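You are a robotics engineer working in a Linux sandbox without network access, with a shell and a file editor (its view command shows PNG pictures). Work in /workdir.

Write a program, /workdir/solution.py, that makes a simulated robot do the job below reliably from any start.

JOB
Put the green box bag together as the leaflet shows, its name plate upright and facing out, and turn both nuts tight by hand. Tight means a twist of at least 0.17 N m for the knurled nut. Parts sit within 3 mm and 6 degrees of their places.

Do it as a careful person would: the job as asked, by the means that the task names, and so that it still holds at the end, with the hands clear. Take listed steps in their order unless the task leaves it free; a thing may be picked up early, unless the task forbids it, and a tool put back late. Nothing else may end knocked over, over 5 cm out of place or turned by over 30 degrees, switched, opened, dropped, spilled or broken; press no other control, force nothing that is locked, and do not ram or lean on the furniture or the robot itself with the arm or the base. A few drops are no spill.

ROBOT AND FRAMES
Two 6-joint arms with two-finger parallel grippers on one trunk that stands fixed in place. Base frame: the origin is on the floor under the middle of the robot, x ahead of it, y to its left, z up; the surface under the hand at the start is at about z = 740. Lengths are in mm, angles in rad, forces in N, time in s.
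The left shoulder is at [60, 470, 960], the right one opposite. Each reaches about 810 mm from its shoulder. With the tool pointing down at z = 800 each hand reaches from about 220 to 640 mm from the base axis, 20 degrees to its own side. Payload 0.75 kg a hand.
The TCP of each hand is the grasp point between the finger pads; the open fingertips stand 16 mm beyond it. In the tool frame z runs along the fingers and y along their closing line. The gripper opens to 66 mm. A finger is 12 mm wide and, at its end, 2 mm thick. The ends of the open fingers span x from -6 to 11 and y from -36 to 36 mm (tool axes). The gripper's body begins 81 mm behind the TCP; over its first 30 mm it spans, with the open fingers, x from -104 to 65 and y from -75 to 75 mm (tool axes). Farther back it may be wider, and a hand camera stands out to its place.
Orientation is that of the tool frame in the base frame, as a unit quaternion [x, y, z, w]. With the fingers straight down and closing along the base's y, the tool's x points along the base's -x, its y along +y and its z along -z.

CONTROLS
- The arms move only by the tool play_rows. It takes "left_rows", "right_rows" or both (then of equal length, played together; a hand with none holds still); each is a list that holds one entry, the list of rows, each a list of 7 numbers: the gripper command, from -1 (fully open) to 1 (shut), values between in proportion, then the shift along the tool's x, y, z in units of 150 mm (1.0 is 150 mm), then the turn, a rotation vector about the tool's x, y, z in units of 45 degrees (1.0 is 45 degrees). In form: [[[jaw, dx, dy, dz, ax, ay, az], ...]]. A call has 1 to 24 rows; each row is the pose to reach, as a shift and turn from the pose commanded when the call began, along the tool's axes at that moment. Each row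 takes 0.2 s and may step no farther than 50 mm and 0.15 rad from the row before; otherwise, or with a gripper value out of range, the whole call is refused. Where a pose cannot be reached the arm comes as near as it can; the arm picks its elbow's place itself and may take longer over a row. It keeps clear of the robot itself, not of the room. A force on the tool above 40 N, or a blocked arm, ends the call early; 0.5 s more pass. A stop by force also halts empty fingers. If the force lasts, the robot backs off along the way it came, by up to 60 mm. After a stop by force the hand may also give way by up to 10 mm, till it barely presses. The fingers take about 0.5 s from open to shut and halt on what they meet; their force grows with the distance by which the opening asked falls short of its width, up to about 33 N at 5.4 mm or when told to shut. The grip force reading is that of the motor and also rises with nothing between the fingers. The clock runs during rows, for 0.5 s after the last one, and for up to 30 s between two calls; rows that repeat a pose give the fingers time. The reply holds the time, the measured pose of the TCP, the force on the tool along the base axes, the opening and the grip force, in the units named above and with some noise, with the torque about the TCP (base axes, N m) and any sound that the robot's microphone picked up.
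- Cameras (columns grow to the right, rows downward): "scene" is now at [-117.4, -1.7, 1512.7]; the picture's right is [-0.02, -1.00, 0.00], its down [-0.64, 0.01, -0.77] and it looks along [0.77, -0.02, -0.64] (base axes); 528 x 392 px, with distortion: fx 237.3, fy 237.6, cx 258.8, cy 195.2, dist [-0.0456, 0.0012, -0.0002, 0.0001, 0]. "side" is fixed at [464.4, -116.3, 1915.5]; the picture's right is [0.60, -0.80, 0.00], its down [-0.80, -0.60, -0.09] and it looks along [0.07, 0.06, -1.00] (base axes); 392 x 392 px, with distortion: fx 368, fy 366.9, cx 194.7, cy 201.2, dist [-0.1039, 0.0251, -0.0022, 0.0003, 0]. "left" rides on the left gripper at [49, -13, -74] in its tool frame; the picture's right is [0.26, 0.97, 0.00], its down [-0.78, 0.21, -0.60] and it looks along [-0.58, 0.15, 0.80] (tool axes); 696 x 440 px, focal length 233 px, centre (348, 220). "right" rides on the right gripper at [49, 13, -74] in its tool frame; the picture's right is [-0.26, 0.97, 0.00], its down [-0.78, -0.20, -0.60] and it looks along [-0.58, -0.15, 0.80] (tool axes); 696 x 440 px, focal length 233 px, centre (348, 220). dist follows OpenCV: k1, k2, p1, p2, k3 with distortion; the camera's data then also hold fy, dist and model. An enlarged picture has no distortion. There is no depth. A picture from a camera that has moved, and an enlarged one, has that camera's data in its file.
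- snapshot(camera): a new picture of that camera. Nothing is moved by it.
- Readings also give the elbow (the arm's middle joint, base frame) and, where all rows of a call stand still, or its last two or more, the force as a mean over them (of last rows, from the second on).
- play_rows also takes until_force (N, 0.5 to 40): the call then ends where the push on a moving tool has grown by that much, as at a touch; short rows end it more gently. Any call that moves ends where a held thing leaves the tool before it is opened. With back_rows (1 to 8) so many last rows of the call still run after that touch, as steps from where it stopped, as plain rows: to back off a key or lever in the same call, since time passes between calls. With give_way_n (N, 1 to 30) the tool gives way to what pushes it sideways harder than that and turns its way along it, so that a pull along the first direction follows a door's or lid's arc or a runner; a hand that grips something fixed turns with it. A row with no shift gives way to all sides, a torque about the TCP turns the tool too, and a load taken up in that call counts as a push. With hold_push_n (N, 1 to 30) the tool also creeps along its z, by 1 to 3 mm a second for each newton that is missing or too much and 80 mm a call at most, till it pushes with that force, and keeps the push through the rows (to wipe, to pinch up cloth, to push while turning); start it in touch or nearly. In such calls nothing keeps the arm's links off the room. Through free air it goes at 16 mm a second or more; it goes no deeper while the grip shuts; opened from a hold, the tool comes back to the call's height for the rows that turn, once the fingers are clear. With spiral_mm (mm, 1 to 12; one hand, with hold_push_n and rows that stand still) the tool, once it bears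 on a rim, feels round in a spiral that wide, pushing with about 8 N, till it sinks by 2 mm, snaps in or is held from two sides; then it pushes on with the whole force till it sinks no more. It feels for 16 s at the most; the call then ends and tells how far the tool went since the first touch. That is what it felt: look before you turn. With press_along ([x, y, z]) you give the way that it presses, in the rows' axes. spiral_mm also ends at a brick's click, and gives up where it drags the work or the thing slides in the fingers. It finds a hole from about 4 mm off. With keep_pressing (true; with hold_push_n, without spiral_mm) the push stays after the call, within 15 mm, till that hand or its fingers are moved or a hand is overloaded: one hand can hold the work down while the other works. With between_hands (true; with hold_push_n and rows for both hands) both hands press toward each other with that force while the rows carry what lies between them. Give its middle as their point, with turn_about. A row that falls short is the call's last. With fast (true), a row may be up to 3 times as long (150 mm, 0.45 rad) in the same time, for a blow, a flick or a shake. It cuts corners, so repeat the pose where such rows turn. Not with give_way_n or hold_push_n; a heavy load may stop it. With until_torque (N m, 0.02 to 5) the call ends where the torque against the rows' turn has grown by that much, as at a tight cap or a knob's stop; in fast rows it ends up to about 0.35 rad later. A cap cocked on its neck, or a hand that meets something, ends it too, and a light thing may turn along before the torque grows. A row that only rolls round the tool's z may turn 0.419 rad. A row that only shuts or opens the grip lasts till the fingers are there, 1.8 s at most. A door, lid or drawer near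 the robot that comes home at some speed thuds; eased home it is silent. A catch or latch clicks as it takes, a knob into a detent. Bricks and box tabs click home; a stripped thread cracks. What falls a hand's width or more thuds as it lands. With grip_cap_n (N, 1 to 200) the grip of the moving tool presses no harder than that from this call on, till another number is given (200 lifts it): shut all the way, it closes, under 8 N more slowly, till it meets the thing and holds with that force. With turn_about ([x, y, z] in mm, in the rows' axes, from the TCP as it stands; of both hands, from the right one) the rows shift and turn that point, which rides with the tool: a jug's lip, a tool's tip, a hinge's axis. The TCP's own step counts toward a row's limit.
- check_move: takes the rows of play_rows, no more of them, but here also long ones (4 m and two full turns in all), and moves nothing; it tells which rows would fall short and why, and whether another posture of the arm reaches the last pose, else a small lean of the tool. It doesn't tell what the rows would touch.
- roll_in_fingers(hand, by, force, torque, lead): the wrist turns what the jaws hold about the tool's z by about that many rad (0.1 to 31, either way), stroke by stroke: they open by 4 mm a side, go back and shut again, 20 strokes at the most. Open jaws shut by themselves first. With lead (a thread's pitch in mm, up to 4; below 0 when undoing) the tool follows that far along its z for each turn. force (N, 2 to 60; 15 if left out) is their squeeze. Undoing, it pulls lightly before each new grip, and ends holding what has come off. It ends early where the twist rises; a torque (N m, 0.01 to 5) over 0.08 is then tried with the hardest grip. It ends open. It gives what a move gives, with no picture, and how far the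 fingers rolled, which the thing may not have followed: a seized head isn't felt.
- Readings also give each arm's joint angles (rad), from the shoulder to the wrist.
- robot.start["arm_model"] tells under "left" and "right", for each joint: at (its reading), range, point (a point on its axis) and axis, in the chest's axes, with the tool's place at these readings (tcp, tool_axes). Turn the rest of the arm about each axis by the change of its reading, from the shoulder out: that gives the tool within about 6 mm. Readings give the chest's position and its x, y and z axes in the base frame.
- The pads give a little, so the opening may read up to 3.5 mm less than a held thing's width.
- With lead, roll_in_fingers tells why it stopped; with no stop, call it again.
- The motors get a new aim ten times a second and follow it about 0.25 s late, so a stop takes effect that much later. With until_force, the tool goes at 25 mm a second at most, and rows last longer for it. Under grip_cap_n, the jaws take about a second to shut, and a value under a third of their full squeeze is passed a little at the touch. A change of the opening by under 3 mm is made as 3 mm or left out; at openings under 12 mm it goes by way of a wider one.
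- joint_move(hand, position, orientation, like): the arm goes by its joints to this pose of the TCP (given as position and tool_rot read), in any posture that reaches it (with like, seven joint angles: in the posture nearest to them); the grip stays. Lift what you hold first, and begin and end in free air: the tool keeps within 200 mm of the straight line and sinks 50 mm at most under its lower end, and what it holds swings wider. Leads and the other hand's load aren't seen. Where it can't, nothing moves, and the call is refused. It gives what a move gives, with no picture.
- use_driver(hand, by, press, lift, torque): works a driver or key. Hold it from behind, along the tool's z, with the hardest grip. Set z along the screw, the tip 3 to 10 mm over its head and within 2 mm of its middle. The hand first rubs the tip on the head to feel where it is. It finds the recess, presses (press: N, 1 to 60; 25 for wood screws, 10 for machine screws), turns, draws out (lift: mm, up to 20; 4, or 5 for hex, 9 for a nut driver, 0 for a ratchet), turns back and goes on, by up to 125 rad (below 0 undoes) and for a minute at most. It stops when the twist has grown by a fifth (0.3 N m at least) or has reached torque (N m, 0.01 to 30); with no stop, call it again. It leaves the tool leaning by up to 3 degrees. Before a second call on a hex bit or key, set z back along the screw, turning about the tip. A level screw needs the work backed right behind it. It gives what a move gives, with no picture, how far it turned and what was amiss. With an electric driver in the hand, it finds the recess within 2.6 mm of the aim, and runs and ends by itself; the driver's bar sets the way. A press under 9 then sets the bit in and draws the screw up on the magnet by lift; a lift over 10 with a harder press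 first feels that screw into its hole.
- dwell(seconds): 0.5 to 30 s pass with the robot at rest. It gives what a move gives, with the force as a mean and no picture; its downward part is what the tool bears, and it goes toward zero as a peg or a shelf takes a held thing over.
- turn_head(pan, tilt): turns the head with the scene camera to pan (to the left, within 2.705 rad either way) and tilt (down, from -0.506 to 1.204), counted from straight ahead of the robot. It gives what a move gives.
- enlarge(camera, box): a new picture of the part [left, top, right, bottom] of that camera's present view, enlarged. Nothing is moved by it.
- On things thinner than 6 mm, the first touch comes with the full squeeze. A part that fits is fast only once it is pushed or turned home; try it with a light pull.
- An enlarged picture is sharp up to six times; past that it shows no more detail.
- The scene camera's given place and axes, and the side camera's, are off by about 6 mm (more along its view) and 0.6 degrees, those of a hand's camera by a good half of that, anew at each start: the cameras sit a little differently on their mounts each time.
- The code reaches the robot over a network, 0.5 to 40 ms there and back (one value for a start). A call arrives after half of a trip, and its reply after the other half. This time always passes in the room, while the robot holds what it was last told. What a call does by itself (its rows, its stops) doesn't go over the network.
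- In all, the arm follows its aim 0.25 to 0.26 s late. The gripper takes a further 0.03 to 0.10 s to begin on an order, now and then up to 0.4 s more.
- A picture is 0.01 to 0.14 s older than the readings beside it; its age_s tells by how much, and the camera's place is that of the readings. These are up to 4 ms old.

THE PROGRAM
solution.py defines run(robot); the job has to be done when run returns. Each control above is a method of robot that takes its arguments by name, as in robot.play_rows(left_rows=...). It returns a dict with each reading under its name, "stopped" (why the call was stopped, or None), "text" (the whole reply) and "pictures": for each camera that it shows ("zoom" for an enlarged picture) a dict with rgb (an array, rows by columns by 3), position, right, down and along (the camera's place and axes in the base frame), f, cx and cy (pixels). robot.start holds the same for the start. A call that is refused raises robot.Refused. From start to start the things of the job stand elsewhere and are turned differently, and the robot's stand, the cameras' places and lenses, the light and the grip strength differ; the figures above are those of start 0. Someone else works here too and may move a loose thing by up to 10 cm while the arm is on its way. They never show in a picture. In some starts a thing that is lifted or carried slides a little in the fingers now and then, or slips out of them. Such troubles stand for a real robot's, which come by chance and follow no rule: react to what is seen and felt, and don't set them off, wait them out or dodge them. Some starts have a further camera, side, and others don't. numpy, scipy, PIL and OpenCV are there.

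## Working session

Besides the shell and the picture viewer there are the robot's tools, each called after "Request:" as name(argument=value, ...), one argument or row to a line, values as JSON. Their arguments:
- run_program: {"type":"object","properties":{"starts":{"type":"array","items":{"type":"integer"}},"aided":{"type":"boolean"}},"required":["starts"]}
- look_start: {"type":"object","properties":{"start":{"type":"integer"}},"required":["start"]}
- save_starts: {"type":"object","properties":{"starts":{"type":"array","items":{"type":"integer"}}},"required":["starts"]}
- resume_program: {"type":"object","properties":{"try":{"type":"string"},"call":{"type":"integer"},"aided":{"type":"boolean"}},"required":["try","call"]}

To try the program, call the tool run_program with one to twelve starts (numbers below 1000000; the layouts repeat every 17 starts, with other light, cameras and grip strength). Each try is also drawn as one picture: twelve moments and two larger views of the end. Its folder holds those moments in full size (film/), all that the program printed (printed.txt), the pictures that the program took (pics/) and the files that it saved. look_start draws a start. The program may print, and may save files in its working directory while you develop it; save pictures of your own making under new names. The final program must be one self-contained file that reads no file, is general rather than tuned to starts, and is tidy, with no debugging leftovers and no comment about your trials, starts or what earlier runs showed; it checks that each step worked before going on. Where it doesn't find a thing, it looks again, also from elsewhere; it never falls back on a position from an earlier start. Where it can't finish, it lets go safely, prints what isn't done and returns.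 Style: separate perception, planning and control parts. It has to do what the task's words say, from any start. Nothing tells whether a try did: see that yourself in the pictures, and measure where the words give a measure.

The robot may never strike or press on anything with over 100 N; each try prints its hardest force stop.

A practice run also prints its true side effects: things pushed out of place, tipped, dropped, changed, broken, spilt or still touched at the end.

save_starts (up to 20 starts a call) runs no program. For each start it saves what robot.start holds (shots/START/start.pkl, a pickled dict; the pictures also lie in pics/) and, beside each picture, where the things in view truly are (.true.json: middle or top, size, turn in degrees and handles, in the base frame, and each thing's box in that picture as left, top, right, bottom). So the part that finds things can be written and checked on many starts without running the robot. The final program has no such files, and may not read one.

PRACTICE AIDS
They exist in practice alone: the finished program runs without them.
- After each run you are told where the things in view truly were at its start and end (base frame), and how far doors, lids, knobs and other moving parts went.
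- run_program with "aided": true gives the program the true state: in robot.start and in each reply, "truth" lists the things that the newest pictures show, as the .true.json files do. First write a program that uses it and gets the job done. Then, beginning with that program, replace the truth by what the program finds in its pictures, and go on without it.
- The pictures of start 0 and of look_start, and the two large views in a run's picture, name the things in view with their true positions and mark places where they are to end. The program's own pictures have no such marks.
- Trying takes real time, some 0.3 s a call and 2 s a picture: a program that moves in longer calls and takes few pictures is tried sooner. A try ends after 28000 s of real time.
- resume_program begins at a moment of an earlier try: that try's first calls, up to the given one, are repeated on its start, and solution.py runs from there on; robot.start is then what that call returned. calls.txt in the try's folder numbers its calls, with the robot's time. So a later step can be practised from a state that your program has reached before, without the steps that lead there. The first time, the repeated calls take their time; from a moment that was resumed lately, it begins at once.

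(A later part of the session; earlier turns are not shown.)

```bash
cd /workdir && cat src/a_geometry.py src/b_shapes.py src/c_parts.py
```

```text
from functools import lru_cache

import numpy as np
import cv2
from scipy.spatial import ConvexHull
from scipy.spatial.transform import Rotation

# =============================================================================
# Geometry: poses are 4 x 4 matrices, lengths in mm, angles in rad
# =============================================================================

DEG = np.pi / 180
UP = np.array([0.0, 0.0, 1.0])


def turn(vector):
    return cv2.Rodrigues(np.asarray(vector, float))[0]


def rot_x(angle):
    return turn([angle, 0, 0])


def rot_y(angle):
    return turn([0, angle, 0])


def rot_z(angle):
    return turn([0, 0, angle])


def turn_vector(matrix):
    return Rotation.from_matrix(matrix).as_rotvec()


def pose(place=(0, 0, 0), axes=None):
    result = np.eye(4)
    result[:3, 3] = place
    if axes is not None:
        result[:3, :3] = axes
    return result


def shift(x=0.0, y=0.0, z=0.0):
    return pose((x, y, z))


def raised(a, by):
    return shift(z=by) @ a


def inverse(a):
    return pose(-a[:3, :3].T @ a[:3, 3], a[:3, :3].T)


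def apply(a, points):
    return np.asarray(points, float) @ a[:3, :3].T + a[:3, 3]


def nudged(a, step):
    """The pose after a shift step[:3] and a turn step[3:] about its own origin, both in base axes."""
    return pose(a[:3, 3] + step[:3], turn(step[3:]) @ a[:3, :3])


def step_between(a, b):
    """The step that nudges a into b."""
    return np.r_[b[:3, 3] - a[:3, 3], turn_vector(b[:3, :3] @ a[:3, :3].T)]


def yaw_of(a):
    return np.arctan2(a[1, 0], a[0, 0])


def wrapped(angle, period=2 * np.pi):
    return (angle + period / 2) % period - period / 2


def norm(vectors):
    return np.linalg.norm(vectors, axis=-1)


def unit(vectors):
    return vectors / (norm(vectors)[..., None] + 1e-12)


def skew(v):
    return np.array([[0, -v[2], v[1]], [v[2], 0, -v[0]], [-v[1], v[0], 0]])


# =============================================================================
# Models: shapes made of convex pieces, and their edges
# =============================================================================

# Typical colour, and whether faces that look up are reliably the brighter ones.
MATERIALS = {
    "table": ((185, 172, 160), False), "green": ((42, 78, 52), True), "red": ((135, 24, 32), True),
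    "brass": ((160, 112, 38), False), "tan": ((165, 122, 80), True), "steel": ((105, 120, 125), True),
    "glass": ((175, 170, 165), False), "amber": ((165, 78, 28), False), "black": ((30, 28, 28), False),
    "hole": ((70, 50, 25), False),
}
MATERIAL = {name: i for i, name in enumerate(MATERIALS)}


def tone(rgb):
    """Two log colour ratios and the log brightness: differences in them don't depend on the light."""
    r, g, b = np.moveaxis(np.log(np.maximum(np.asarray(rgb, np.float32), 0) + 8), -1, 0)
    return np.stack([r - g, g - b, (r + g + b) / 3], -1)


TONES = tone([colour for colour, _ in MATERIALS.values()])
MATTE = np.array([matte for _, matte in MATERIALS.values()])


def box(xs, ys, zs):
    return np.array([(x, y, z) for x in xs for y in ys for z in zs], float)


def rounded_box(xs, ys, zs, radius):
    arc = np.linspace(0, np.pi / 2, 5)
    ball = np.array([(np.cos(a) * np.cos(b), np.sin(a) * np.cos(b), np.sin(b)) for a in arc for b in arc[:-1]]
                    + [(0, 0, 1)])
    low, high = np.min([xs, ys, zs], 1), np.max([xs, ys, zs], 1)
    core = (high - low) / 2 - radius
    return np.vstack([(low + high) / 2 + sign * (core + radius * ball) for sign in box(*[(-1, 1)] * 3)])


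def circle(x, y, z, radius, sides=32):
    a = np.arange(sides) * 2 * np.pi / sides
    return np.c_[x + radius * np.cos(a), y + radius * np.sin(a), np.full(sides, z)]


def lathe(x, y, profile, sides=32):
    return np.vstack([circle(x, y, z, radius, sides) for radius, z in profile])


def mirrored(points, x=1, y=1):
    return points * np.array([x, y, 1])


def meets_box(eye, rays, low, high):
    t1, t2 = (low - eye) / rays, (high - eye) / rays
    return np.maximum(np.minimum(t1, t2).max(1), 0) < np.maximum(t1, t2).min(1)


class Shape:
    """pieces: (material, points) of convex pieces. marks: (material, other material, loop, face normal) of
    outlines on a flat face, running anticlockwise round the first material. trust tells which points on the
    edges are modelled well enough to measure by."""

    def __init__(self, pieces, marks=(), grain=2.0, trust=None):
        self.points = np.vstack([p for _, p in pieces] + [m[2] for m in marks])
        self.materials = [MATERIAL[m] for m, _ in pieces]
        self.low, self.high = self.points.min(0), self.points.max(0)
        self.planes, self.bounds, self.corners = [], [], []
        edges, first = [], 0
        for piece, (material, points) in enumerate(pieces):
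            hull = ConvexHull(points)
            self.planes.append(hull.equations[np.unique(hull.equations.round(4), axis=0, return_index=True)[1]])
            self.bounds.append((points.min(0), points.max(0)))
            self.corners.append(points[hull.vertices])
            for face, corners in enumerate(hull.simplices):
                for k, other in enumerate(hull.neighbors[face]):
                    a, b = hull.equations[face, :3], hull.equations[other, :3]
                    if other > face and a @ b < 0.9999:
                        edges.append((*(np.delete(corners, k) + first), *a, *b, MATERIAL[material], -1, piece))
            first += len(points)
        for material, other, loop, normal in marks:
            for k in range(len(loop)):
                edges.append((first + k, first + (k + 1) % len(loop), *normal, *normal,
                              MATERIAL[material], MATERIAL[other], -1))
            first += len(loop)
        self._cut(np.array(edges), grain)
        self.cloud = self.at[np.unique((self.at / 3.5).round(), axis=0, return_index=True)[1]]
        self.trusted = np.ones(len(self.at), bool) if trust is None else trust(self.at)

    def _cut(self, edges, grain):
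        """Cuts the edges into short bits and leaves out those where two pieces join."""
        ends = edges[:, :2].astype(int)
        lengths = norm(self.points[ends[:, 1]] - self.points[ends[:, 0]])
        counts = np.ceil(lengths / grain).astype(int)
        index = np.repeat(np.arange(len(edges)), counts)
        share = np.concatenate([(np.arange(n) + 0.5) / n for n in counts])
        a, b = self.points[ends[index, 0]], self.points[ends[index, 1]]
        at, n1, n2 = a + share[:, None] * (b - a), edges[index, 2:5], edges[index, 5:8]
        beside = unit(n2 - n1 * np.sum(n1 * n2, 1)[:, None]), unit(n1 - n2 * np.sum(n1 * n2, 1)[:, None])
        free = ~(self.contains(at + 0.2 * n2 - 0.05 * beside[1]) | self.contains(at + 0.2 * n1 - 0.05 * beside[0]))
        index = index[free]
        self.at, self.along, self.n1, self.n2 = at[free], unit(b - a)[free], n1[free], n2[free]
        self.length = (lengths / counts)[index]
        self.inner, self.outer, self.piece = edges[index, 8:].astype(int).T
        self.sharp = np.sum(self.n1 * self.n2, 1) < 0.8

    def contains(self, points):
        inside = np.zeros(len(points), bool)
        for planes, (low, high) in zip(self.planes, self.bounds):
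            near = np.flatnonzero(((points > low) & (points < high)).all(1))
            inside[near] |= (points[near] @ planes[:, :3].T + planes[:, 3]).max(1) < 0
        return inside

    def distance(self, points, within=40.0):
        """How far the nearest of the points is from the shape (a little short of that near its corners)."""
        least = within
        for planes, (low, high) in zip(self.planes, self.bounds):
            near = points[((points > low - least) & (points < high + least)).all(1)]
            if len(near):
                least = min(least, (near @ planes[:, :3].T + planes[:, 3]).max(1).min())
        return least

    def cast(self, eye, rays, skip=-1):
        """Where eye + t * ray first meets the shape, but for each ray's piece to skip: t, material and normal."""
        first, material, normal = np.full(len(rays), np.inf), np.zeros(len(rays), int), np.zeros((len(rays), 3))
        rays = np.where(np.abs(rays) < 1e-9, 1e-9, rays)
        if not meets_box(eye, rays, self.low, self.high).any():
            return first, material, normal
        for piece, (planes, bounds, stuff) in enumerate(zip(self.planes, self.bounds, self.materials)):
            near = np.flatnonzero(meets_box(eye, rays, *bounds) & (skip != piece))
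            if not len(near):
                continue
            rate = rays[near] @ planes[:, :3].T
            t = -(planes[:, :3] @ eye + planes[:, 3]) / np.where(np.abs(rate) < 1e-9, 1e-9, rate)
            entries = np.where(rate <= -1e-9, t, -np.inf)
            enter, leave = entries.max(1), np.where(rate > -1e-9, t, np.inf).min(1)
            hit = (enter < leave) & (enter > 0) & (enter < first[near])
            first[near[hit]], material[near[hit]] = enter[hit], stuff
            normal[near[hit]] = planes[entries[hit].argmax(1), :3]
        return first, material, normal

    def edges_seen_from(self, eye):
        """Bits of outline, crease and mark that face the eye; with each the normal of its nearer face, the way
        across it that leads off that face, and whether it is outline."""
        view = unit(eye - self.at)
        c1, c2 = np.sum(self.n1 * view, 1), np.sum(self.n2 * view, 1)
        outline = c1 * c2 < 0
        mark = self.outer >= 0
        index = np.flatnonzero((outline | ((np.minimum(c1, c2) > 0.08) & (self.sharp | mark))) & self.trusted)
        swap = (c2 > c1)[index, None]
        near, far = np.where(swap, self.n2[index], self.n1[index]), np.where(swap, self.n1[index], self.n2[index])
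        off = np.cross(self.along[index], near)
        off *= np.where(mark[index] | (np.sum(off * far, 1) > 0), 1, -1)[:, None]
        across = unit(np.cross(self.along[index], view[index]))
        across *= np.sign(np.sum(across * off, 1))[:, None]
        return index, near, far, across, outline[index]


# =============================================================================
# Models: the parts. x runs along a part, -y is its front, and the origin is the middle of its underside
# =============================================================================

TABLE = 740.0
BAG_TOP, STUD_X, STUD_TOP = 105.0, 95.0, 134.0
BOTH = (1, -1)


def rib(inner, outer, ys, bottom, top, tip, taper):
    """One side of a groove; its top slopes away from the groove."""
    return np.vstack([box((inner, outer), ys, (bottom, top - taper)),
                      box((outer + np.sign(inner - outer) * tip, outer), ys, (top,))])


def walls(material, outside, cavity_x, cavity_y, floor):
    """An open box with the given outside, as five convex pieces."""
    ends, sides = outside.copy(), outside.copy()
    ends[:, 0] = np.where(outside[:, 0] < 0, cavity_x, outside[:, 0])
    sides[:, 0] = np.sign(outside[:, 0]) * cavity_x
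    sides[:, 1] = np.where(outside[:, 1] < 0, cavity_y, outside[:, 1])
    pieces = [mirrored(ends, x=s) for s in BOTH] + [mirrored(sides, y=s) for s in BOTH]
    return [(material, p) for p in pieces + [box((-cavity_x, cavity_x), (-cavity_y, cavity_y), (0, floor))]]


def stud_holes(z, radius):
    return [("hole", "brass", circle(s * STUD_X, 0, z, radius, 24), UP) for s in BOTH]


def bag_shape():
    pieces = walls("green", rounded_box((-110, 110), (-36, 36), (0, BAG_TOP), 4.9), 79.9, 31, 9)
    pieces.append(("brass", box((-29, 29), (-44, -36), (66.9, 70.4))))
    for s in BOTH:
        pieces += [("brass", lathe(s * STUD_X, 0, [(2.95, BAG_TOP), (2.95, STUD_TOP - 1), (2, STUD_TOP)], 24)),
                   ("brass", box((s * 25.6, s * 29), (-44, -36), (70.4, 102.7))),
                   ("brass", box((s * 21.6, s * 25.6), (-44, -41.3), (70.4, 99.8)))]
    return Shape(pieces, trust=lambda p: p[:, 2] > 12)


# Too little light gets this deep into the bag to show any edges.
SHADE = Shape([("black", box((-79, 79), (-30, 30), (10, 82)))], grain=50)


@lru_cache(None)
def lining_shape(width=61):
    """A grip across the lining squashes it to a smaller width."""
    pieces = walls("tan", box((-79.5, 79.5), (-30.5, 30.5), (0, 96)), 76.5, 27.5, 3)
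    pieces += [("tan", rib(x + k * 2.9, x + k * 6, (s * 24.5, s * 27.5), 3, 94.6, 1.15, 4.7))
               for x in (33.85, -33.85) for k in BOTH for s in BOTH]
    return Shape([(material, points * [1, width / 61, 1]) for material, points in pieces],
                 trust=lambda p: (p[:, 2] > 70) | (np.abs(p[:, 0]) > 79) | (np.abs(p[:, 1]) > width / 2 - 0.5))


def divider_shape():
    return Shape([("red", box((-27.1, 27.1), (-2.4, 2.4), (0, 90)))]
                 + [("red", rib(k * 3, k * 6.2, (s * 2.4, s * 5.6), 0, 90, 1.1, 4.3)) for k in BOTH for s in BOTH])


def mirror_shape():
    glass = np.array([(-26.2, -2.45, 4.7), (26.2, -2.45, 4.7), (26.2, -2.45, 83.3), (-26.2, -2.45, 83.3)])
    return Shape([("steel", box((-30.9, 30.9), (-2.45, 2.45), (0, 88)))],
                 [("glass", "steel", mirrored(glass, s, s), (0, -s, 0)) for s in BOTH])


def plate_shape():
    return Shape([("brass", box((-25, 25), (-1.75, 1.75), (0, 32)))], grain=1)


def rim_shape():
    return Shape([("brass", box((s * 72.5, s * 112), (-44, 44), (0, 6))) for s in BOTH]
                 + [("brass", box((-72.5, 72.5), (s * 25.05, s * 44), (0, 6))) for s in BOTH], stud_holes(6, 3.9))


def handle_shape():
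    b = np.arange(16) * np.pi / 8
    rings = [np.c_[(63.2 + 6.84 * np.cos(b)) * np.cos(a), 6.84 * np.sin(b), 3.3 + (62.8 + 6.84 * np.cos(b)) * np.sin(a)]
             for a in np.linspace(0, np.pi, 17)[1:-1]]
    return Shape([("brass", box((s * 51.2, s * 109), (-12.9, 12.9), (0, 5.5))) for s in BOTH]
                 + [("brass", lathe(s * 62.7, 0, [(8.2, 5.5), (8.2, 15)], 16)) for s in BOTH]
                 + [("amber", np.vstack(pair)) for pair in zip(rings, rings[1:])], stud_holes(5.5, 3.8),
                 trust=lambda p: (p[:, 2] > 20) | ((p[:, 2] < 6) & (np.hypot(np.abs(p[:, 0]) - 62.7, p[:, 1]) > 9)))


def washer_shape():
    return Shape([("red", lathe(0, 0, [(11.5, 0), (12.5, 1), (12.5, 7), (11.5, 8)], 48))],
                 [("red", "red", circle(0, 0, 8, 4.2, 24), UP)], grain=1)


def nut_shape():
    dome = [(12.5 * np.cos(a), 12 + 10.8 * np.sin(a)) for a in np.linspace(0.15, 1.45, 9)]
    return Shape([("brass", lathe(0, 0, [(12.5, 0), (12.5, 12)] + dome, 48))], grain=1)


HOLDER_SLOTS = {"divider 1": -101.0, "divider 2": -34.0, "mirror": 38.0, "plate": 106.0}


def holder_shape():
    clips = [("tan", box((x + k * apart - 5, x + k * apart + 5), (s * 3, s * 9), (6, top)))
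             for x, apart, top in zip(HOLDER_SLOTS.values(), (17, 17, 20, 15), (24, 24, 24, 16))
             for k in BOTH for s in BOTH]
    return Shape([("tan", box((-135, 135), (-22, 22), (0, 6)))] + clips, trust=lambda p: np.abs(p[:, 1]) > 10)


def rest_shape():
    return Shape([("tan", box((s * 74, s * 86), (-50, 50), (0, 14))) for s in BOTH]
                 + [("tan", box((-74, 74), (-6, 6), (0, 4)))])


class Pinch:
    """Two opposite faces to hold a part by. point lies between the pads, which close along across and come in
    along inward; steady: good enough to fit the part with; soft: the faces give under a squeeze."""

    def __init__(self, point, across, width, inward=(0, 0, -1), cost=0.0, steady=True, soft=False):
        y, z = np.asarray(across, float), np.asarray(inward, float)
        self.frame = pose(point, np.c_[np.cross(y, z), y, z])
        self.width, self.cost, self.steady, self.soft = width, cost, steady, soft


class Kind:
    """A kind of part. alike: the poses in which it looks and fits the same. tumbles: the other ways it may lie."""

    def __init__(self, shape, pinches=(), alike=(np.eye(4),), tumbles=(), is_round=False):
        self.shape, self.pinches, self.alike, self.is_round = shape, pinches, alike, is_round
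        self.rests = [shift(z=-(shape.points @ axes[2]).min()) @ pose(axes=axes) for axes in (np.eye(3), *tumbles)]


def half_turn(axis, z=0.0):
    return shift(z=z) @ pose(axes=turn(np.pi * np.asarray(axis))) @ shift(z=-z)


def round_pinches(z):
    return [Pinch((0, 0, z), rot_z(a) @ Y, 25) for a in np.arange(12) * 15 * DEG]


def edge_pinches(z, width):
    return [Pinch((0, 0, z), X, width, cost=4)]


X, Y = np.eye(3)[:2]
REVERSIBLE = (np.eye(4), half_turn(UP))
FALLEN = (rot_x(90 * DEG), rot_x(-90 * DEG))
KINDS = {
    "bag": Kind(bag_shape(), [Pinch((s * STUD_X, 0, 92), X, 30) for s in BOTH]),
    "lining": Kind(lining_shape(), [Pinch((0, 0, 86), Y, 61, soft=True)]
                   + [Pinch((s * 78, 0, 78), X, 3, cost=2, steady=False) for s in BOTH]
                   + [Pinch((0, s * 29, 78), Y, 3, cost=1, steady=False) for s in BOTH], REVERSIBLE, FALLEN),
    "divider": Kind(divider_shape(), [Pinch((0, 0, 80), Y, 12)] + edge_pinches(80, 54.2), REVERSIBLE, FALLEN[:1]),
    "mirror": Kind(mirror_shape(), [Pinch((0, 0, 78), Y, 4.9)] + edge_pinches(78, 61.8), REVERSIBLE, FALLEN[:1]),
    "plate": Kind(plate_shape(), [Pinch((0, 0, 27), Y, 3.5)] + edge_pinches(26, 50), tumbles=FALLEN),
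    "rim": Kind(rim_shape(), [Pinch((0, s * 34.5, 5.5), Y, 19) for s in BOTH]
                + [Pinch((s * 92.2, 0, 5.5), X, 39.5, cost=2, steady=False) for s in BOTH], REVERSIBLE),
    "handle": Kind(handle_shape(), [Pinch((0, 0, 67), rot_x(a * DEG) @ Y, 13.7, rot_x(a * DEG) @ -UP,
                                          (a / 15) ** 2, a == 0) for a in range(-45, 46, 5)], REVERSIBLE),
    "washer": Kind(washer_shape(), round_pinches(6.5), is_round=True),
    "nut": Kind(nut_shape(), round_pinches(10.5), is_round=True),
    "holder": Kind(holder_shape()),
    "rest": Kind(rest_shape()),
}

# What the two stands carry at first, and where.
STOCK = {"holder": {name: shift(x, 0, 6) for name, x in HOLDER_SLOTS.items()}, "rest": {"rim": shift(z=14)}}

# Where each part sits in the bag, in the leaflet's order.
SEATS = {
    "lining": shift(z=9),
    "divider 1": pose((-33.85, 0, 12), rot_z(90 * DEG)), "divider 2": pose((33.85, 0, 12), rot_z(90 * DEG)),
    "mirror": shift(z=12), "plate": shift(0, -38.6, 70.4), "rim": shift(z=105), "handle": shift(z=111),
    "washer 1": shift(-STUD_X, 0, 117), "washer 2": shift(STUD_X, 0, 117),
    "nut 1": shift(-STUD_X, 0, 125), "nut 2": shift(STUD_X, 0, 125),
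}
THINGS = ("bag", *STOCK, *SEATS)
NUTS = ("nut 1", "nut 2")
THREAD_PITCH = 1.0


class Fit:
    """How a part goes in. entry: how far above its seat it begins to engage. hosts: what it slides into.
    snug: along which of its x and y it has next to no play. bias: where to aim beside the seat, along y.
    last: the way that it slides by itself, because the fingers don't fit into the bag beside it.
    top: where to press if it sticks."""

    def __init__(self, entry, top, hosts=("bag",), snug=(0, 0), bias=0.0, last=0.0):
        self.entry, self.top, self.hosts = entry, top, hosts
        self.snug, self.bias, self.last = np.array([*snug, 0]), bias, last


FITS = {
    "lining": Fit(96, (0, 29, 96), snug=(1, 1), last=19),
    "divider": Fit(93, (0, 0, 90), ("lining",), (1, 0)),
    "mirror": Fit(90, (0, 0, 88), ("divider 1", "divider 2"), (1, 0)),
    "plate": Fit(32.3, (0, 0, 32), snug=(1, 0), bias=0.8, last=15),
    "rim": Fit(29, (0, 31, 6)), "handle": Fit(23, (0, 0, 73)), "washer": Fit(17, (0, 9, 8)), "nut": Fit(9, (0, 0, 23)),
}


def fit_of(name):
    return FITS[name.split()[0]]


def kind_of(name):
    return KINDS[name.split()[0]]
```

```bash
cd /workdir && cat src/d_robot.py src/e_edges.py
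```

```text
# =============================================================================
# Models: the robot
# =============================================================================

HANDS = ("left", "right")
SIDE = {"left": 1, "right": -1}
SHOULDER = {hand: np.array([60.0, 470.0 * side, 960.0]) for hand, side in SIDE.items()}
UPPER_ARM, FOREARM, TOOL_LENGTH = np.array([59.55, 0.0, 300.0]), 300.0, 199.8
JOINT_LOW = np.array([-3.0, -1.75, 0.40, -2.6, 0.35, -2.95])
JOINT_HIGH = np.array([3.0, 1.15, 3.00, 2.6, 2.15, 2.95])
WIDEST = 66.0
PAD = np.array([3.5, 0.0, 11.0])

FINGER_TIP = np.vstack([box((-1.44, 8.45), (0, 1.47), (15.9,)), box((-21.2, 19.95), (5.38, 25.26), (-40,))])
FINGER_ROOT = np.vstack([FINGER_TIP[4:], box((-24, 29), (7, 32), (-56, -81))])
FINGERS = [Shape([("black", mirrored(p, y=s)) for p in (FINGER_TIP, FINGER_ROOT)], grain=4) for s in BOTH]
OPEN_FINGERS = Shape([("black", mirrored(FINGER_TIP + Y * WIDEST / 2, y=s)) for s in BOTH],
                     grain=1, trust=lambda p: p[:, 2] > -30)
HAND_BODY = Shape([("black", box(*sides)) for sides in (
    ((-34, 34), (-76, 76), (-135, -75)), ((30, 66), (-27, 27), (-105, -65)),
    ((-104, -30), (-30, 30), (-155, -100)), ((-40, 40), (-40, 40), (-230, -135)))], grain=8)
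LINK = Shape([("black", box((-32, 32), (-38, 38), (0, 300)))], grain=10)
BASE_PLATE = Shape([("black", box((-150, 180), (-700, 700), (TABLE, 833)))], grain=8)


def other(hand):
    return "left" if hand == "right" else "right"


def links(hand, q):
    """The frames of the six joints (each before its link), their axes, and the tool's pose."""
    frames, axes, now = [], [], pose(SHOULDER[hand])
    offsets = (0, 0, 0), UPPER_ARM, (0, 0, FOREARM), (0, 0, 0), (0, 0, 0), (0, 0, TOOL_LENGTH)
    for angle, rolls, offset in zip(q, (1, 0, 0, 1, 0, 1), offsets):
        axis = np.array([0.0, 1 - rolls, -SIDE[hand] * rolls])
        now = now @ pose(axes=turn(axis * angle))
        frames.append(now)
        axes.append(now[:3, :3] @ axis)
        now = now @ pose(offset)
    return np.array(frames), np.array(axes), now


def forward(hand, q):
    return links(hand, q)[2]


def jacobian(hand, q, point=None):
    """How a point riding on the tool (the TCP if none) shifts and turns with the joints."""
    frames, axes, tool = links(hand, q)
    return np.vstack([np.cross(axes, (tool[:3, 3] if point is None else point) - frames[:, :3, 3]).T, axes.T])


def weight_on_joints(hand, q):
    """Roughly the torque (N m) of the arm's own weight on each joint."""
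    frames, axes, tool = links(hand, q)
    at = frames[:, :3, 3]
    masses = (1, 0.3 * at[1] + 0.7 * at[2], 0.8), (2, (at[2] + at[3]) / 2, 0.75), (5, (at[4] + tool[:3, 3]) / 2, 0.9)
    return sum(np.sum(axes * np.cross(place - at, -0.0098 * mass * UP), 1) * (np.arange(6) <= last)
               for last, place, mass in masses)


def backward(hand, tool):
    """Joint angles for a pose, with the elbow up and the wrist bent down."""
    spin = -SIDE[hand]
    wrist = tool[:3, 3] - TOOL_LENGTH * tool[:3, 2] - SHOULDER[hand]
    upper, crook = norm(UPPER_ARM), np.arctan2(UPPER_ARM[0], UPPER_ARM[2])
    bend = np.arccos(np.clip((wrist @ wrist - upper ** 2 - FOREARM ** 2) / (2 * upper * FOREARM), -1, 0.998))
    waist = np.arctan2(wrist[1], wrist[0])
    lift = (np.arctan2(np.hypot(*wrist[:2]), wrist[2]) - crook
            - np.arctan2(FOREARM * np.sin(bend), upper + FOREARM * np.cos(bend)))
    m = (rot_z(waist) @ rot_y(lift + bend + crook)).T @ tool[:3, :3]
    return np.array([spin * waist, lift, bend + crook, spin * np.arctan2(m[1, 2], m[0, 2]),
                     np.arccos(np.clip(m[2, 2], -1, 1)), spin * np.arctan2(m[2, 1], -m[2, 0])])


def room_in_joints(q):
    """How far the nearest joint is from the end of its easy range; below zero the pose is out of reach."""
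    return np.minimum(q - JOINT_LOW, JOINT_HIGH - q).min()


def pointing_down(yaw=0.0, lean=0.0):
    """Tool axes with the camera facing along yaw, and the wrist leaning back to the camera's side."""
    return rot_z(yaw) @ rot_y(np.pi - lean)


def camera_mount(hand):
    """The hand camera's pose in the tool frame, as built."""
    side = SIDE[hand]
    axes = np.array([[0.256 * side, 0.967, 0], [-0.776, 0.2055 * side, -0.596], [-0.576, 0.153 * side, 0.803]]).T
    return pose((48.3, -12.75 * side, -73.8), Rotation.from_matrix(axes).as_matrix())


def finger_bodies(tool, gap):
    return [(finger, tool @ shift(y=s * gap / 2)) for finger, s in zip(FINGERS, BOTH)]


def arm_bodies(hand, q, tool):
    frames = links(hand, q)[0]
    return [(HAND_BODY, tool), (LINK, frames[2]), (LINK, frames[1] @ pose(axes=rot_y(11 * DEG)))]


# =============================================================================
# Perception: the edges of a known shape in a picture
# =============================================================================

class Picture:
    """A picture without distortion, from the named camera."""

    def __init__(self, camera, data):
        rgb = np.ascontiguousarray(data["rgb"][..., :3])
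        self.camera = camera + " camera"
        self.f, self.centre = float(data["f"]), np.array([data["cx"], data["cy"]], float) - 0.5
        if "dist" in data:
            lens = np.array([[self.f, 0, self.centre[0]], [0, data["fy"], self.centre[1]], [0, 0, 1]])
            plain = np.array([[self.f, 0, self.centre[0]], [0, self.f, self.centre[1]], [0, 0, 1]])
            rgb = cv2.undistort(rgb, lens, np.asarray(data["dist"], float), None, plain)
        self.smooth = cv2.GaussianBlur(rgb.astype(np.float32), (0, 0), 0.7)
        self.size = np.array(rgb.shape[1::-1])
        axes = np.array([data["right"], data["down"], data["along"]], float).T
        self.given = pose(data["position"], Rotation.from_matrix(axes).as_matrix())

    def pixels(self, eye, points):
        local = apply(inverse(eye), points)
        return self.centre + self.f * local[..., :2] / np.maximum(local[..., 2:], 1.0)

    def holds(self, pixels, margin=3):
        return ((pixels > margin) & (pixels < self.size - 1 - margin)).all(-1)

    def colours(self, pixels):
        """Colours at a table (two axes) of pixels."""
        return cv2.remap(self.smooth, np.ascontiguousarray(pixels, np.float32), None, cv2.INTER_LINEAR,
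                         borderMode=cv2.BORDER_REPLICATE)


def cast(bodies, origin, rays, skip=-1):
    """First hits of rays on (shape, pose) bodies, skipping pieces of the first: t, material and normal."""
    first, material, normal = np.full(len(rays), np.inf), np.zeros(len(rays), int), np.zeros((len(rays), 3))
    for shape, place in bodies:
        t, m, n = shape.cast(apply(inverse(place), origin), rays @ place[:3, :3], skip)
        nearer, skip = t < first, -1
        first[nearer], material[nearer], normal[nearer] = t[nearer], m[nearer], n[nearer] @ place[:3, :3].T
    return first, material, normal


class Edges:
    """Sample points on those edges of the first body that a picture should show, with the change of tone across
    each, and how far each moves across itself (pixels) as the body shifts and turns."""

    def __init__(self, picture, eye, bodies, most=350):
        shape, place = bodies[0]
        origin, axes = eye[:3, 3], place[:3, :3]
        index, near, far, across, outline = shape.edges_seen_from(apply(inverse(place), origin))
        points = apply(place, shape.at[index])
        depth = (points - origin) @ eye[:3, 2]
        span = shape.length[index] * norm(np.cross(shape.along[index] @ axes.T, unit(points - origin)))
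        span *= picture.f / np.maximum(depth, 1) * (picture.holds(picture.pixels(eye, points)) & (depth > 25))
        spacing = max(3.0, span.sum() / (2.5 * most))
        pick = np.flatnonzero(np.diff(np.floor(np.cumsum(span) / spacing), prepend=0) > 0)
        index, points, depth, outline = index[pick], points[pick], depth[pick], outline[pick]
        near, far, across = near[pick] @ axes.T, far[pick] @ axes.T, across[pick] @ axes.T
        aside = across * (1.5 * depth / picture.f)[:, None]
        rays = np.vstack([points + aside, points, points - aside]) - origin
        t, material, normal = cast(bodies, origin, rays, np.tile(shape.piece[index], 3))
        hidden_by = (1 - t.reshape(3, -1)) * norm(points - origin)
        seen = (hidden_by[1] < 0.6) & (hidden_by.max(0) < 1.0 + 6 * norm(aside))
        inner = shape.inner[index]
        outer = np.where(outline, material[:len(index)], np.where(shape.outer[index] >= 0, shape.outer[index], inner))
        change = TONES[outer] - TONES[inner]
        shading = 0.5 * (np.where(outline, normal[:len(index), 2], far[:, 2]) - near[:, 2])
        change[:, 2] = np.where(inner == outer, shading * MATTE[inner], change[:, 2])
        self.picture, self.points, self.change = picture, points[seen], change[seen]
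        self.same, self.scale = (inner == outer)[seen], picture.f / depth[seen]
        grazed = shape.sharp[index] & (np.sum(near * unit(origin - points), 1) < 0.5)
        self.faint = self.same | ((inner == MATERIAL["brass"]) & (grazed | (outer == MATERIAL["black"])))[seen]
        self.pixels = picture.pixels(eye, self.points)
        tangent = unit(picture.pixels(eye, self.points + 0.1 * shape.along[index[seen]] @ axes.T) - self.pixels)
        self.normal = tangent[:, ::-1] * [1, -1]
        outward = picture.pixels(eye, self.points + 0.1 * across[seen]) - self.pixels
        self.normal *= np.sign(np.sum(self.normal * outward, 1))[:, None]
        flat = (self.pixels - picture.centre) / picture.f
        slope = (np.c_[self.normal, -np.sum(self.normal * flat, 1)] * self.scale[:, None]) @ eye[:3, :3].T
        self.rows = np.c_[slope, np.cross(self.points - place[:3, 3], slope)]

    def __len__(self):
        return len(self.points)

    def doubt(self, covariance):
        """How unsure (pixels) the place of each sample is."""
        return np.sqrt(np.sum(self.rows @ covariance * self.rows, 1))

    def profiles(self, reach):
        """For each sample and each offset across it (pixels): how well an edge there fits, and its exact offset."""
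        offsets = np.arange(-reach - 3, reach + 4)
        line = self.pixels[:, None] + offsets[None, :, None] * self.normal[:, None]
        tangent = self.normal[:, None, ::-1] * [1, -1]
        strip = sum(self.picture.colours(line + k * tangent) for k in (-2.4, -1.2, 0, 1.2, 2.4)) / 5
        steep = norm(strip[:, 2:] - strip[:, :-2])
        before, here, after = steep[:, 1:-3], steep[:, 2:-2], steep[:, 3:-1]
        peak = (here >= before) & (here > after)
        exact = offsets[3:-3] + peak * 0.5 * (after - before) / (np.abs(2 * here - before - after) + 1e-6)
        contrast = np.maximum(here - 2.5, 0) / (strip[:, 3:-3].mean(2) + 30)
        tones = tone(strip)
        found = (tones[:, 6:] + tones[:, 5:-1] - tones[:, :-6] - tones[:, 1:-5]) / 2
        stress = np.where(self.same[:, None], [0.0, 0.0, 1.0], [1.0, 1.0, 0.06])
        size = np.sum(self.change ** 2 * stress, 1)
        part = np.sum(found * (self.change * stress)[:, None], 2) / (size[:, None] + 1e-6)
        agree = np.where(self.same[:, None], np.clip(0.3 + part * 4, 0, 0.8), np.clip(part * 2.5, 0.03, 1))
        agree = np.where(size[:, None] < 0.03, 0.5, agree)
        return peak * agree * contrast / (contrast + 0.06) * self.picture.holds(line[:, 3:-3], 1), exact

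    def search(self, covariance, pull):
        """The step that best puts the samples on edges, out of those that the covariance and the pull toward the
        expected pose allow; by rounds of random trials that close in."""
        information = np.linalg.inv(covariance)
        reach = int(np.clip(3.5 * self.doubt(covariance).max(), 8, 130))
        scores = self.profiles(reach)[0].astype(np.float32)
        rng, mean, first_cell = np.random.default_rng(0), np.zeros(6), np.arange(len(self)) * scores.shape[1]
        covariance = covariance * 2
        for _ in range(9):
            blur = np.clip(0.25 * np.median(self.doubt(covariance)), 1.0, 8.0)
            soft = scores.copy()
            for k in range(1, min(int(2.5 * blur), reach) + 1):
                fade = np.float32(np.exp(-0.5 * (k / blur) ** 2))
                soft[:, k:] = np.maximum(soft[:, k:], fade * scores[:, :-k])
                soft[:, :-k] = np.maximum(soft[:, :-k], fade * scores[:, k:])
            soft[:, [0, -1]] = 0
            trials = rng.multivariate_normal(mean, covariance, 1500, method="eigh", check_valid="ignore")
            trials[0] = mean
            cells = np.clip(trials @ self.rows.T + reach + 0.5, 0, 2 * reach).astype(int)
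            merit = 150 * soft.ravel()[cells + first_cell].mean(1)
            merit += trials @ pull - 0.5 * np.sum(trials @ information * trials, 1)
            best = trials[np.argsort(-merit)[:40]]
            mean = best[:15].mean(0)
            covariance = 0.9 * (best - mean).T @ (best - mean) / len(best) + 0.1 * covariance
        return mean

    def refine(self, covariance, pull, width):
        """Least squares on the edges within a width (pixels) of the samples: the step, what the edges tell about
        the pose (information), and the share of the samples that lie on an edge."""
        scores, exact = self.profiles(int(3 * width) + 3)
        noise = np.hypot(0.4, 0.12 * self.scale)
        window, step = np.hypot(width, noise)[:, None], np.zeros(6)
        for _ in range(6):
            chance = scores * np.exp(-0.5 * ((exact - (self.rows @ step)[:, None]) / window) ** 2)
            target = np.sum(chance ** 3 * exact, 1) / (np.sum(chance ** 3, 1) + 1e-12)
            weight = chance.max(1) / (6 * noise ** 2)
            told = self.rows.T @ (self.rows * weight[:, None])
            step = np.linalg.solve(np.linalg.inv(covariance) + told, pull + self.rows.T @ (weight * target))
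        return step, told, np.average(chance.max(1) > 0.15, weights=np.where(self.faint, 0.25, 1.0))
```

```bash
cd /workdir && cat src/f_world.py src/g_search.py
```

```text
# =============================================================================
# Perception: where everything is, and how surely
# =============================================================================

ENOUGH_EDGES = 0.55


def spread(across, up, tilt, yaw):
    """Six standard deviations of a pose, from mm and degrees."""
    return np.array([across, across, up, tilt * DEG, tilt * DEG, yaw * DEG])


def lever(offset):
    """Carries a step over to a point that lies this far from the one it was told for."""
    result = np.eye(6)
    result[:3, 3:] = -skew(offset)
    return result


def in_axes(place):
    return np.kron(np.eye(2), place[:3, :3])


class World:
    """A Kalman filter over a tree of frames. Hands ride on arms whose errors are learnt as it goes, cameras on
    hands, and things stand on the table (None), ride on a hand, or sit on a stand or in the bag."""

    ARM_ERRORS = np.r_[[0.025] * 6, 5, 5, 5, 0.001, 0.0015, 0.004, 0.004]  # joint zeros, base shift, sag
    TOOL_WOBBLE = spread(0.35, 0.35, 0.12, 0.1)
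    PICTURE_ERROR = spread(0.1, 0.15, 0.12, 0.08)

    def __init__(self, scene_camera):
        frames = (*HANDS, "left camera", "right camera", "scene camera", *THINGS)
        arm = len(self.ARM_ERRORS)
        self.arm_slot = {hand: slice(k * arm, (k + 1) * arm) for k, hand in enumerate(HANDS)}
        self.slot = {name: slice(2 * arm + 6 * k, 2 * arm + 6 * k + 6) for k, name in enumerate(frames)}
        self.covariance = np.diag(np.r_[self.ARM_ERRORS, self.ARM_ERRORS, np.zeros(6 * len(frames))] ** 2)
        self.errors = {hand: np.zeros(arm) for hand in HANDS}
        self.parent, self.local, self.joints, self.gap = {}, {}, {}, {}
        self.shapes = {name: kind_of(name).shape for name in THINGS} | {hand: OPEN_FINGERS for hand in HANDS}
        self.put("scene camera", scene_camera, spread(6, 6, 0.6, 0.6))
        for hand in HANDS:
            self.put(hand, np.eye(4), self.TOOL_WOBBLE)
            self.put(hand + " camera", camera_mount(hand), spread(2.8, 2.8, 0.3, 0.3), hand)
        for stand, stock in STOCK.items():
            for part, offset in stock.items():
                self.put(part, offset, spread(1.0, 0.2, 0.7, 0.7), stand)

    # --- the tree -------------------------------------------------------------------------------------------

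    def put(self, name, local, doubt, parent=None):
        """Starts afresh with a frame."""
        slot = self.slot[name]
        self.parent[name], self.local[name] = parent, local
        self.covariance[slot, :] = self.covariance[:, slot] = 0
        self.covariance[slot, slot] = np.diag(doubt ** 2)

    def forget(self, name):
        self.local.pop(name, None)

    def swap(self, a, b):
        """Two like things on the table change names."""
        order = np.arange(len(self.covariance))
        order[self.slot[a]], order[self.slot[b]] = order[self.slot[b]].copy(), order[self.slot[a]].copy()
        self.covariance = self.covariance[np.ix_(order, order)]
        self.local[a], self.local[b] = self.local[b], self.local[a]

    def knows(self, name):
        return name is None or (name in self.local and self.knows(self.parent[name]))

    def things(self):
        return [name for name in THINGS if self.knows(name)]

    def load_of(self, name):
        """The parts that a thing carries, and where; also while its own place isn't known."""
        return {part: self.local[part] for part in SEATS if part in self.local and self.parent[part] == name}

    def in_bag(self, name):
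        return name in self.load_of("bag")

    def riding_on(self, frame):
        """The things that move with a frame."""
        own = [name for name in THINGS if name in self.local and self.parent[name] == frame]
        return own + [name for child in own for name in self.riding_on(child)]

    def _true_joints(self, hand, q):
        errors = self.errors[hand]
        return q + errors[:6] + np.r_[0, errors[9:], 0] * weight_on_joints(hand, q)

    def _base(self, name):
        """The pose of what a frame rides on."""
        if name in HANDS:
            return pose(self.errors[name][6:9]) @ forward(name, self._true_joints(name, self.joints[name]))
        return np.eye(4) if self.parent[name] is None else self.place(self.parent[name])

    def place(self, name):
        return self._base(name) @ self.local[name]

    def relative(self, frame, name):
        return inverse(self.place(frame)) @ self.place(name)

    def joints_for(self, hand, tool):
        """What the joints read when the tool is truly at this pose."""
        true = backward(hand, pose(-self.errors[hand][6:9]) @ tool @ inverse(self.local[hand]))
        return 2 * true - self._true_joints(hand, true)

    def tool_at(self, hand, q):
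        return pose(self.errors[hand][6:9]) @ forward(hand, self._true_joints(hand, q)) @ self.local[hand]

    def _slope(self, name, point):
        """How a point riding on a frame shifts and turns with the filter's state."""
        rows = np.zeros((6, len(self.covariance)))
        while name is not None:
            rows[:, self.slot[name]] = lever(point - self.place(name)[:3, 3]) @ in_axes(self._base(name))
            if name in HANDS:
                q = self.joints[name]
                joints = jacobian(name, self._true_joints(name, q), point)
                rows[:, self.arm_slot[name]] = np.c_[joints, np.eye(6, 3), (joints * weight_on_joints(name, q))[:, 1:5]]
            name = self.parent[name]
        return rows

    def _relative_slope(self, frame, name):
        origin = self.place(name)[:3, 3]
        return self._slope(name, origin) - self._slope(frame, origin)

    def doubt(self, frame, name):
        """The covariance of a thing's pose as against a frame, in base axes."""
        rows = self._relative_slope(frame, name)
        return rows @ self.covariance @ rows.T

    def attach(self, name, parent):
        """From now on the thing moves with another frame."""
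        place, rows = self.place(name), self._relative_slope(parent, name)
        self.parent[name] = parent
        base = self._base(name)
        self.local[name] = inverse(base) @ place
        change = np.eye(len(self.covariance))
        change[self.slot[name]] = in_axes(base).T @ rows
        self.covariance = change @ self.covariance @ change.T

    def shake(self, name, doubt, about=None):
        """A thing may have moved by about this much, in the axes and round the origin of a pose (else its own)."""
        place = self.place(name)
        about = place if about is None else about
        rows = in_axes(self._base(name)).T @ lever(place[:3, 3] - about[:3, 3]) @ in_axes(about)
        self.covariance[self.slot[name], self.slot[name]] += rows * doubt ** 2 @ rows.T

    def _move(self, state):
        self.errors = {hand: self.errors[hand] + state[self.arm_slot[hand]] for hand in HANDS}
        self.local = {name: nudged(local, state[self.slot[name]]) for name, local in self.local.items()}

    def know(self, name, frame, place, doubt):
        """Takes in that a thing is at a place, within a doubt in that place's axes, as against a frame."""
        axes = in_axes(place).T
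        rows = axes @ self._relative_slope(frame, name)
        gain = self.covariance @ rows.T @ np.linalg.inv(rows @ self.covariance @ rows.T + np.diag(doubt ** 2))
        self._move(gain @ axes @ step_between(self.place(name), place))
        self.covariance -= gain @ rows @ self.covariance

    def read(self, hand, q, gap):
        """New readings. What the arm's model leaves unexplained changes as the arm moves."""
        keep = np.exp(-norm(q - self.joints.get(hand, q)) / 0.6)
        slot = self.slot[hand]
        self.joints[hand], self.gap[hand] = q, gap
        self.local[hand] = nudged(np.eye(4), keep * step_between(np.eye(4), self.local[hand]))
        self.covariance[slot, :] *= keep
        self.covariance[:, slot] *= keep
        self.covariance[slot, slot] += np.diag((1 - keep ** 2) * self.TOOL_WOBBLE ** 2)

    def snapshot(self):
        return dict(self.errors), dict(self.local), dict(self.parent), self.covariance.copy()

    def restore(self, saved):
        self.errors, self.local, self.parent = (dict(part) for part in saved[:3])
        self.covariance = saved[3].copy()

    # --- measuring ------------------------------------------------------------------------------------------

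    def bodies(self, names):
        return [(self.shapes[name], self.place(name)) for name in names]

    def in_the_way(self, camera, name):
        """All that may hide a thing from a camera, or lie behind it."""
        bodies = self.bodies([thing for thing in self.things() if thing != name]) + [(BASE_PLATE, np.eye(4))]
        if self.knows("bag"):
            bodies.append((SHADE, self.place("bag")))
        for hand in HANDS:
            tool = self.place(hand)
            if name != hand:
                bodies += finger_bodies(tool, self.gap[hand])
            if camera != hand + " camera":
                bodies += arm_bodies(hand, self.joints[hand], tool)
        return bodies

    def edges(self, picture, name, extra=np.zeros(6)):
        bodies = [(self.shapes[name], nudged(self.place(name), extra))] + self.in_the_way(picture.camera, name)
        return Edges(picture, self.place(picture.camera), bodies)

    def measure(self, picture, name):
        """Fits a thing (or a hand's open fingers) to a picture, and keeps the result if enough of its edges are
        there. Returns that share, or None if too little of the thing is in view."""
        saved, rows = self.snapshot(), self._relative_slope(picture.camera, name)
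        prior = rows @ self.covariance @ rows.T + np.diag(self.PICTURE_ERROR ** 2)
        information, step = np.linalg.inv(prior), np.zeros(6)
        gain = self.covariance @ rows.T @ information
        edges = self.edges(picture, name)
        if len(edges) < 25:
            return None
        doubt = np.median(edges.doubt(prior))
        for width in [None] * (int(doubt > 0.8) + int(doubt > 8)) + [2.5, 1.5, 1.0]:
            if width is None:
                step = step + edges.search(prior, -information @ step)
            else:
                change, told, share = edges.refine(prior, -information @ step, width)
                step = step + change
            self.restore(saved)
            self._move(gain @ step)
            edges = self.edges(picture, name, step - rows @ gain @ step)
            if len(edges) < 15:
                share = 0.0
                break
        if share < ENOUGH_EDGES:
            self.restore(saved)
            return share
        rows = self._relative_slope(picture.camera, name)
        prior = rows @ self.covariance @ rows.T + np.diag(self.PICTURE_ERROR ** 2)
        gain = self.covariance @ rows.T @ np.linalg.inv(prior)
        self.covariance -= gain @ (prior - np.linalg.inv(np.linalg.inv(prior) + told)) @ gain.T
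        self.covariance = (self.covariance + self.covariance.T) / 2
        return share


# =============================================================================
# Perception: finding things on the table by colour and outline
# =============================================================================

WORK_AREA = np.array([[195.0, -560.0], [750.0, 560.0]])
MAYBE = 0.3
# Hue (degrees, as against the table's colour), its range, and the least strength of colour.
HUES = {"green": (152, 25, 0.2), "red": (-3, 20, 0.45), "brass": (72, 10, 0.3), "tan": (56, 9, 0.17),
        "steel": (210, 35, 0.08), "amber": (47, 13, 0.42)}


def template(bodies, count=110):
    """Points just inside and a little outside the outer edges of some (shape, pose) bodies, with their materials."""
    columns = []
    for shape, place in bodies:
        inside, outside = (shape.at + way * unit(shape.n1 + shape.n2) for way in (-2.0, 5.0))
        hull = ConvexHull(shape.points).equations
        exposed = (outside @ hull[:, :3].T + hull[:, 3]).max(1) > 2
        telling = shape.trusted & (shape.outer < 0) & (shape.inner != MATERIAL["steel"])
        columns.append((apply(place, inside), apply(place, outside), shape.inner, shape.length * telling * (0.1 + exposed)))
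    inside, outside, materials, lengths = map(np.concatenate, zip(*columns))
    sums = np.cumsum(lengths / np.sqrt(np.bincount(materials, lengths)[materials] + 1e-9))
    pick = np.searchsorted(sums, (np.arange(count) + 0.5) / count * sums[-1])
    return inside[pick], outside[pick], materials[pick]


class Sorted:
    """A picture sorted into materials. What is dark or taken up by a known body may hide anything."""

    def __init__(self, picture, eye, known):
        self.picture, self.eye = picture, eye
        tones = tone(picture.smooth) - self._table_tone()
        hue, strength = np.arctan2(tones[..., 1], tones[..., 0]), norm(tones[..., :2])
        unknown = self._taken_up(known) | ((tones[..., 2] < -0.75) & (strength < 0.17))
        self.maps = {}
        for name, (middle, reach, least) in HUES.items():
            likeness = np.exp(-0.5 * (wrapped(hue - middle * DEG) / (reach * DEG)) ** 4)
            likeness *= np.clip(2 * strength / least - 1.3, 0, 1)
            self.maps[MATERIAL[name]] = np.where(unknown, MAYBE, likeness).astype(np.float32)

    def _table_tone(self):
        pixels = self.picture.pixels(self.eye, box(*np.linspace(*WORK_AREA, 60).T, (TABLE,)))[None]
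        tones = tone(self.picture.colours(pixels))[self.picture.holds(pixels)]
        return np.median(tones[tones[:, 2] >= np.percentile(tones[:, 2], 40)], 0)

    def _taken_up(self, bodies):
        mask = np.zeros(self.picture.size[::-1], np.uint8)
        for shape, place in bodies:
            for corners in shape.corners:
                corners = apply(place, corners)
                if apply(inverse(self.eye), corners)[:, 2].min() > 20:
                    cv2.fillConvexPoly(mask, cv2.convexHull(self.picture.pixels(self.eye, corners).astype(np.int32)), 1)
        return cv2.dilate(mask, np.ones((5, 5), np.uint8)) > 0

    def likeness(self, material, points):
        """How likely the material is at a table (two axes) of points; below zero where they are out of view."""
        pixels = self.picture.pixels(self.eye, points).astype(np.float32)
        values = cv2.remap(self.maps[material], pixels, None, cv2.INTER_LINEAR, borderMode=cv2.BORDER_REPLICATE)
        return np.where(self.picture.holds(pixels, 0), values, np.float32(-1))


class Overview:
    """Some pictures of the table, in which to try a thing at every place and turn."""

    CELL, BORDER = 3.0, 50

    def __init__(self, pictures, world, known):
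        self.views = [Sorted(picture, world.place(picture.camera), world.bodies(known)) for picture in pictures]
        low, high = WORK_AREA[0] - self.BORDER * self.CELL, WORK_AREA[1] + self.BORDER * self.CELL
        self.grid = np.stack(np.meshgrid(*map(np.arange, low, high, [self.CELL] * 2), indexing="ij"), -1)
        self.levels = {}

    def _likeness(self, material, points):
        values = np.max([view.likeness(material, points) for view in self.views], 0)
        return np.where(values < 0, np.float32(MAYBE), values)

    def _level(self, material, z):
        if (material, z) not in self.levels:
            points = np.dstack([self.grid, np.full(self.grid.shape[:2], TABLE + z)])
            self.levels[material, z] = self._likeness(material, points)
        return self.levels[material, z]

    def score(self, body):
        """How much of a body shows at its place; well under MAYBE means that it isn't there."""
        points, _, materials = template([body])
        return sum(self._likeness(m, points[None, materials == m]).sum() for m in set(materials)) / len(points)

    def matches(self, bodies, turns, most=3):
        """The best (score, pose) for a group of bodies that stands on the table, at one of the turns."""
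        inside, outside, materials = template(bodies)
        rows, columns = np.array(self.grid.shape[:2]) - 2 * self.BORDER
        scores = np.zeros((len(turns), rows, columns), np.float32)
        for points, weight in ((outside, -0.5), (inside, 1.0)):
            levels = [self._level(m, 3 * round(z / 3)) for m, z in zip(materials, points[:, 2])]
            for score, yaw in zip(scores, turns):
                cells = np.round((points @ rot_z(yaw).T)[:, :2] / self.CELL).astype(int) + self.BORDER
                score += weight / len(points) * sum(level[i:i + rows, j:j + columns] for level, (i, j) in zip(levels, cells))
        found = []
        for _ in range(most):
            k, i, j = np.unravel_index(scores.argmax(), scores.shape)
            at = self.grid[i + self.BORDER, j + self.BORDER]
            found.append((scores[k, i, j], pose((*at, TABLE), rot_z(turns[k]))))
            scores[:, max(i - 6, 0):i + 7, max(j - 6, 0):j + 7] = 0
        return [(score, place) for score, place in found if score > 0.25]


def guesses(overview, name, load):
    """Poses that the colours suggest for a thing that carries a load of parts, best first."""
    kind, found = kind_of(name), []
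    loads = [(kind_of(part).shape, offset) for part, offset in load.items()
             if name != "bag" or part in ("rim", "handle")]
    on_stands = [shift(z=offsets[name][2, 3]) for offsets in STOCK.values() if name in offsets]
    for rest in kind.rests + on_stands:
        period = 360 / len(kind.alike) if rest[2, 2] > 0.9 else 360
        turns = [0.0] if kind.is_round else np.arange(0, period, 4) * DEG
        found += [(score - 0.12 * (rest[2, 2] < 0.9), place @ rest)
                  for score, place in overview.matches([(kind.shape, rest)] + loads, turns)]
    return sorted(found, key=lambda guess: -guess[0])[:5]
```

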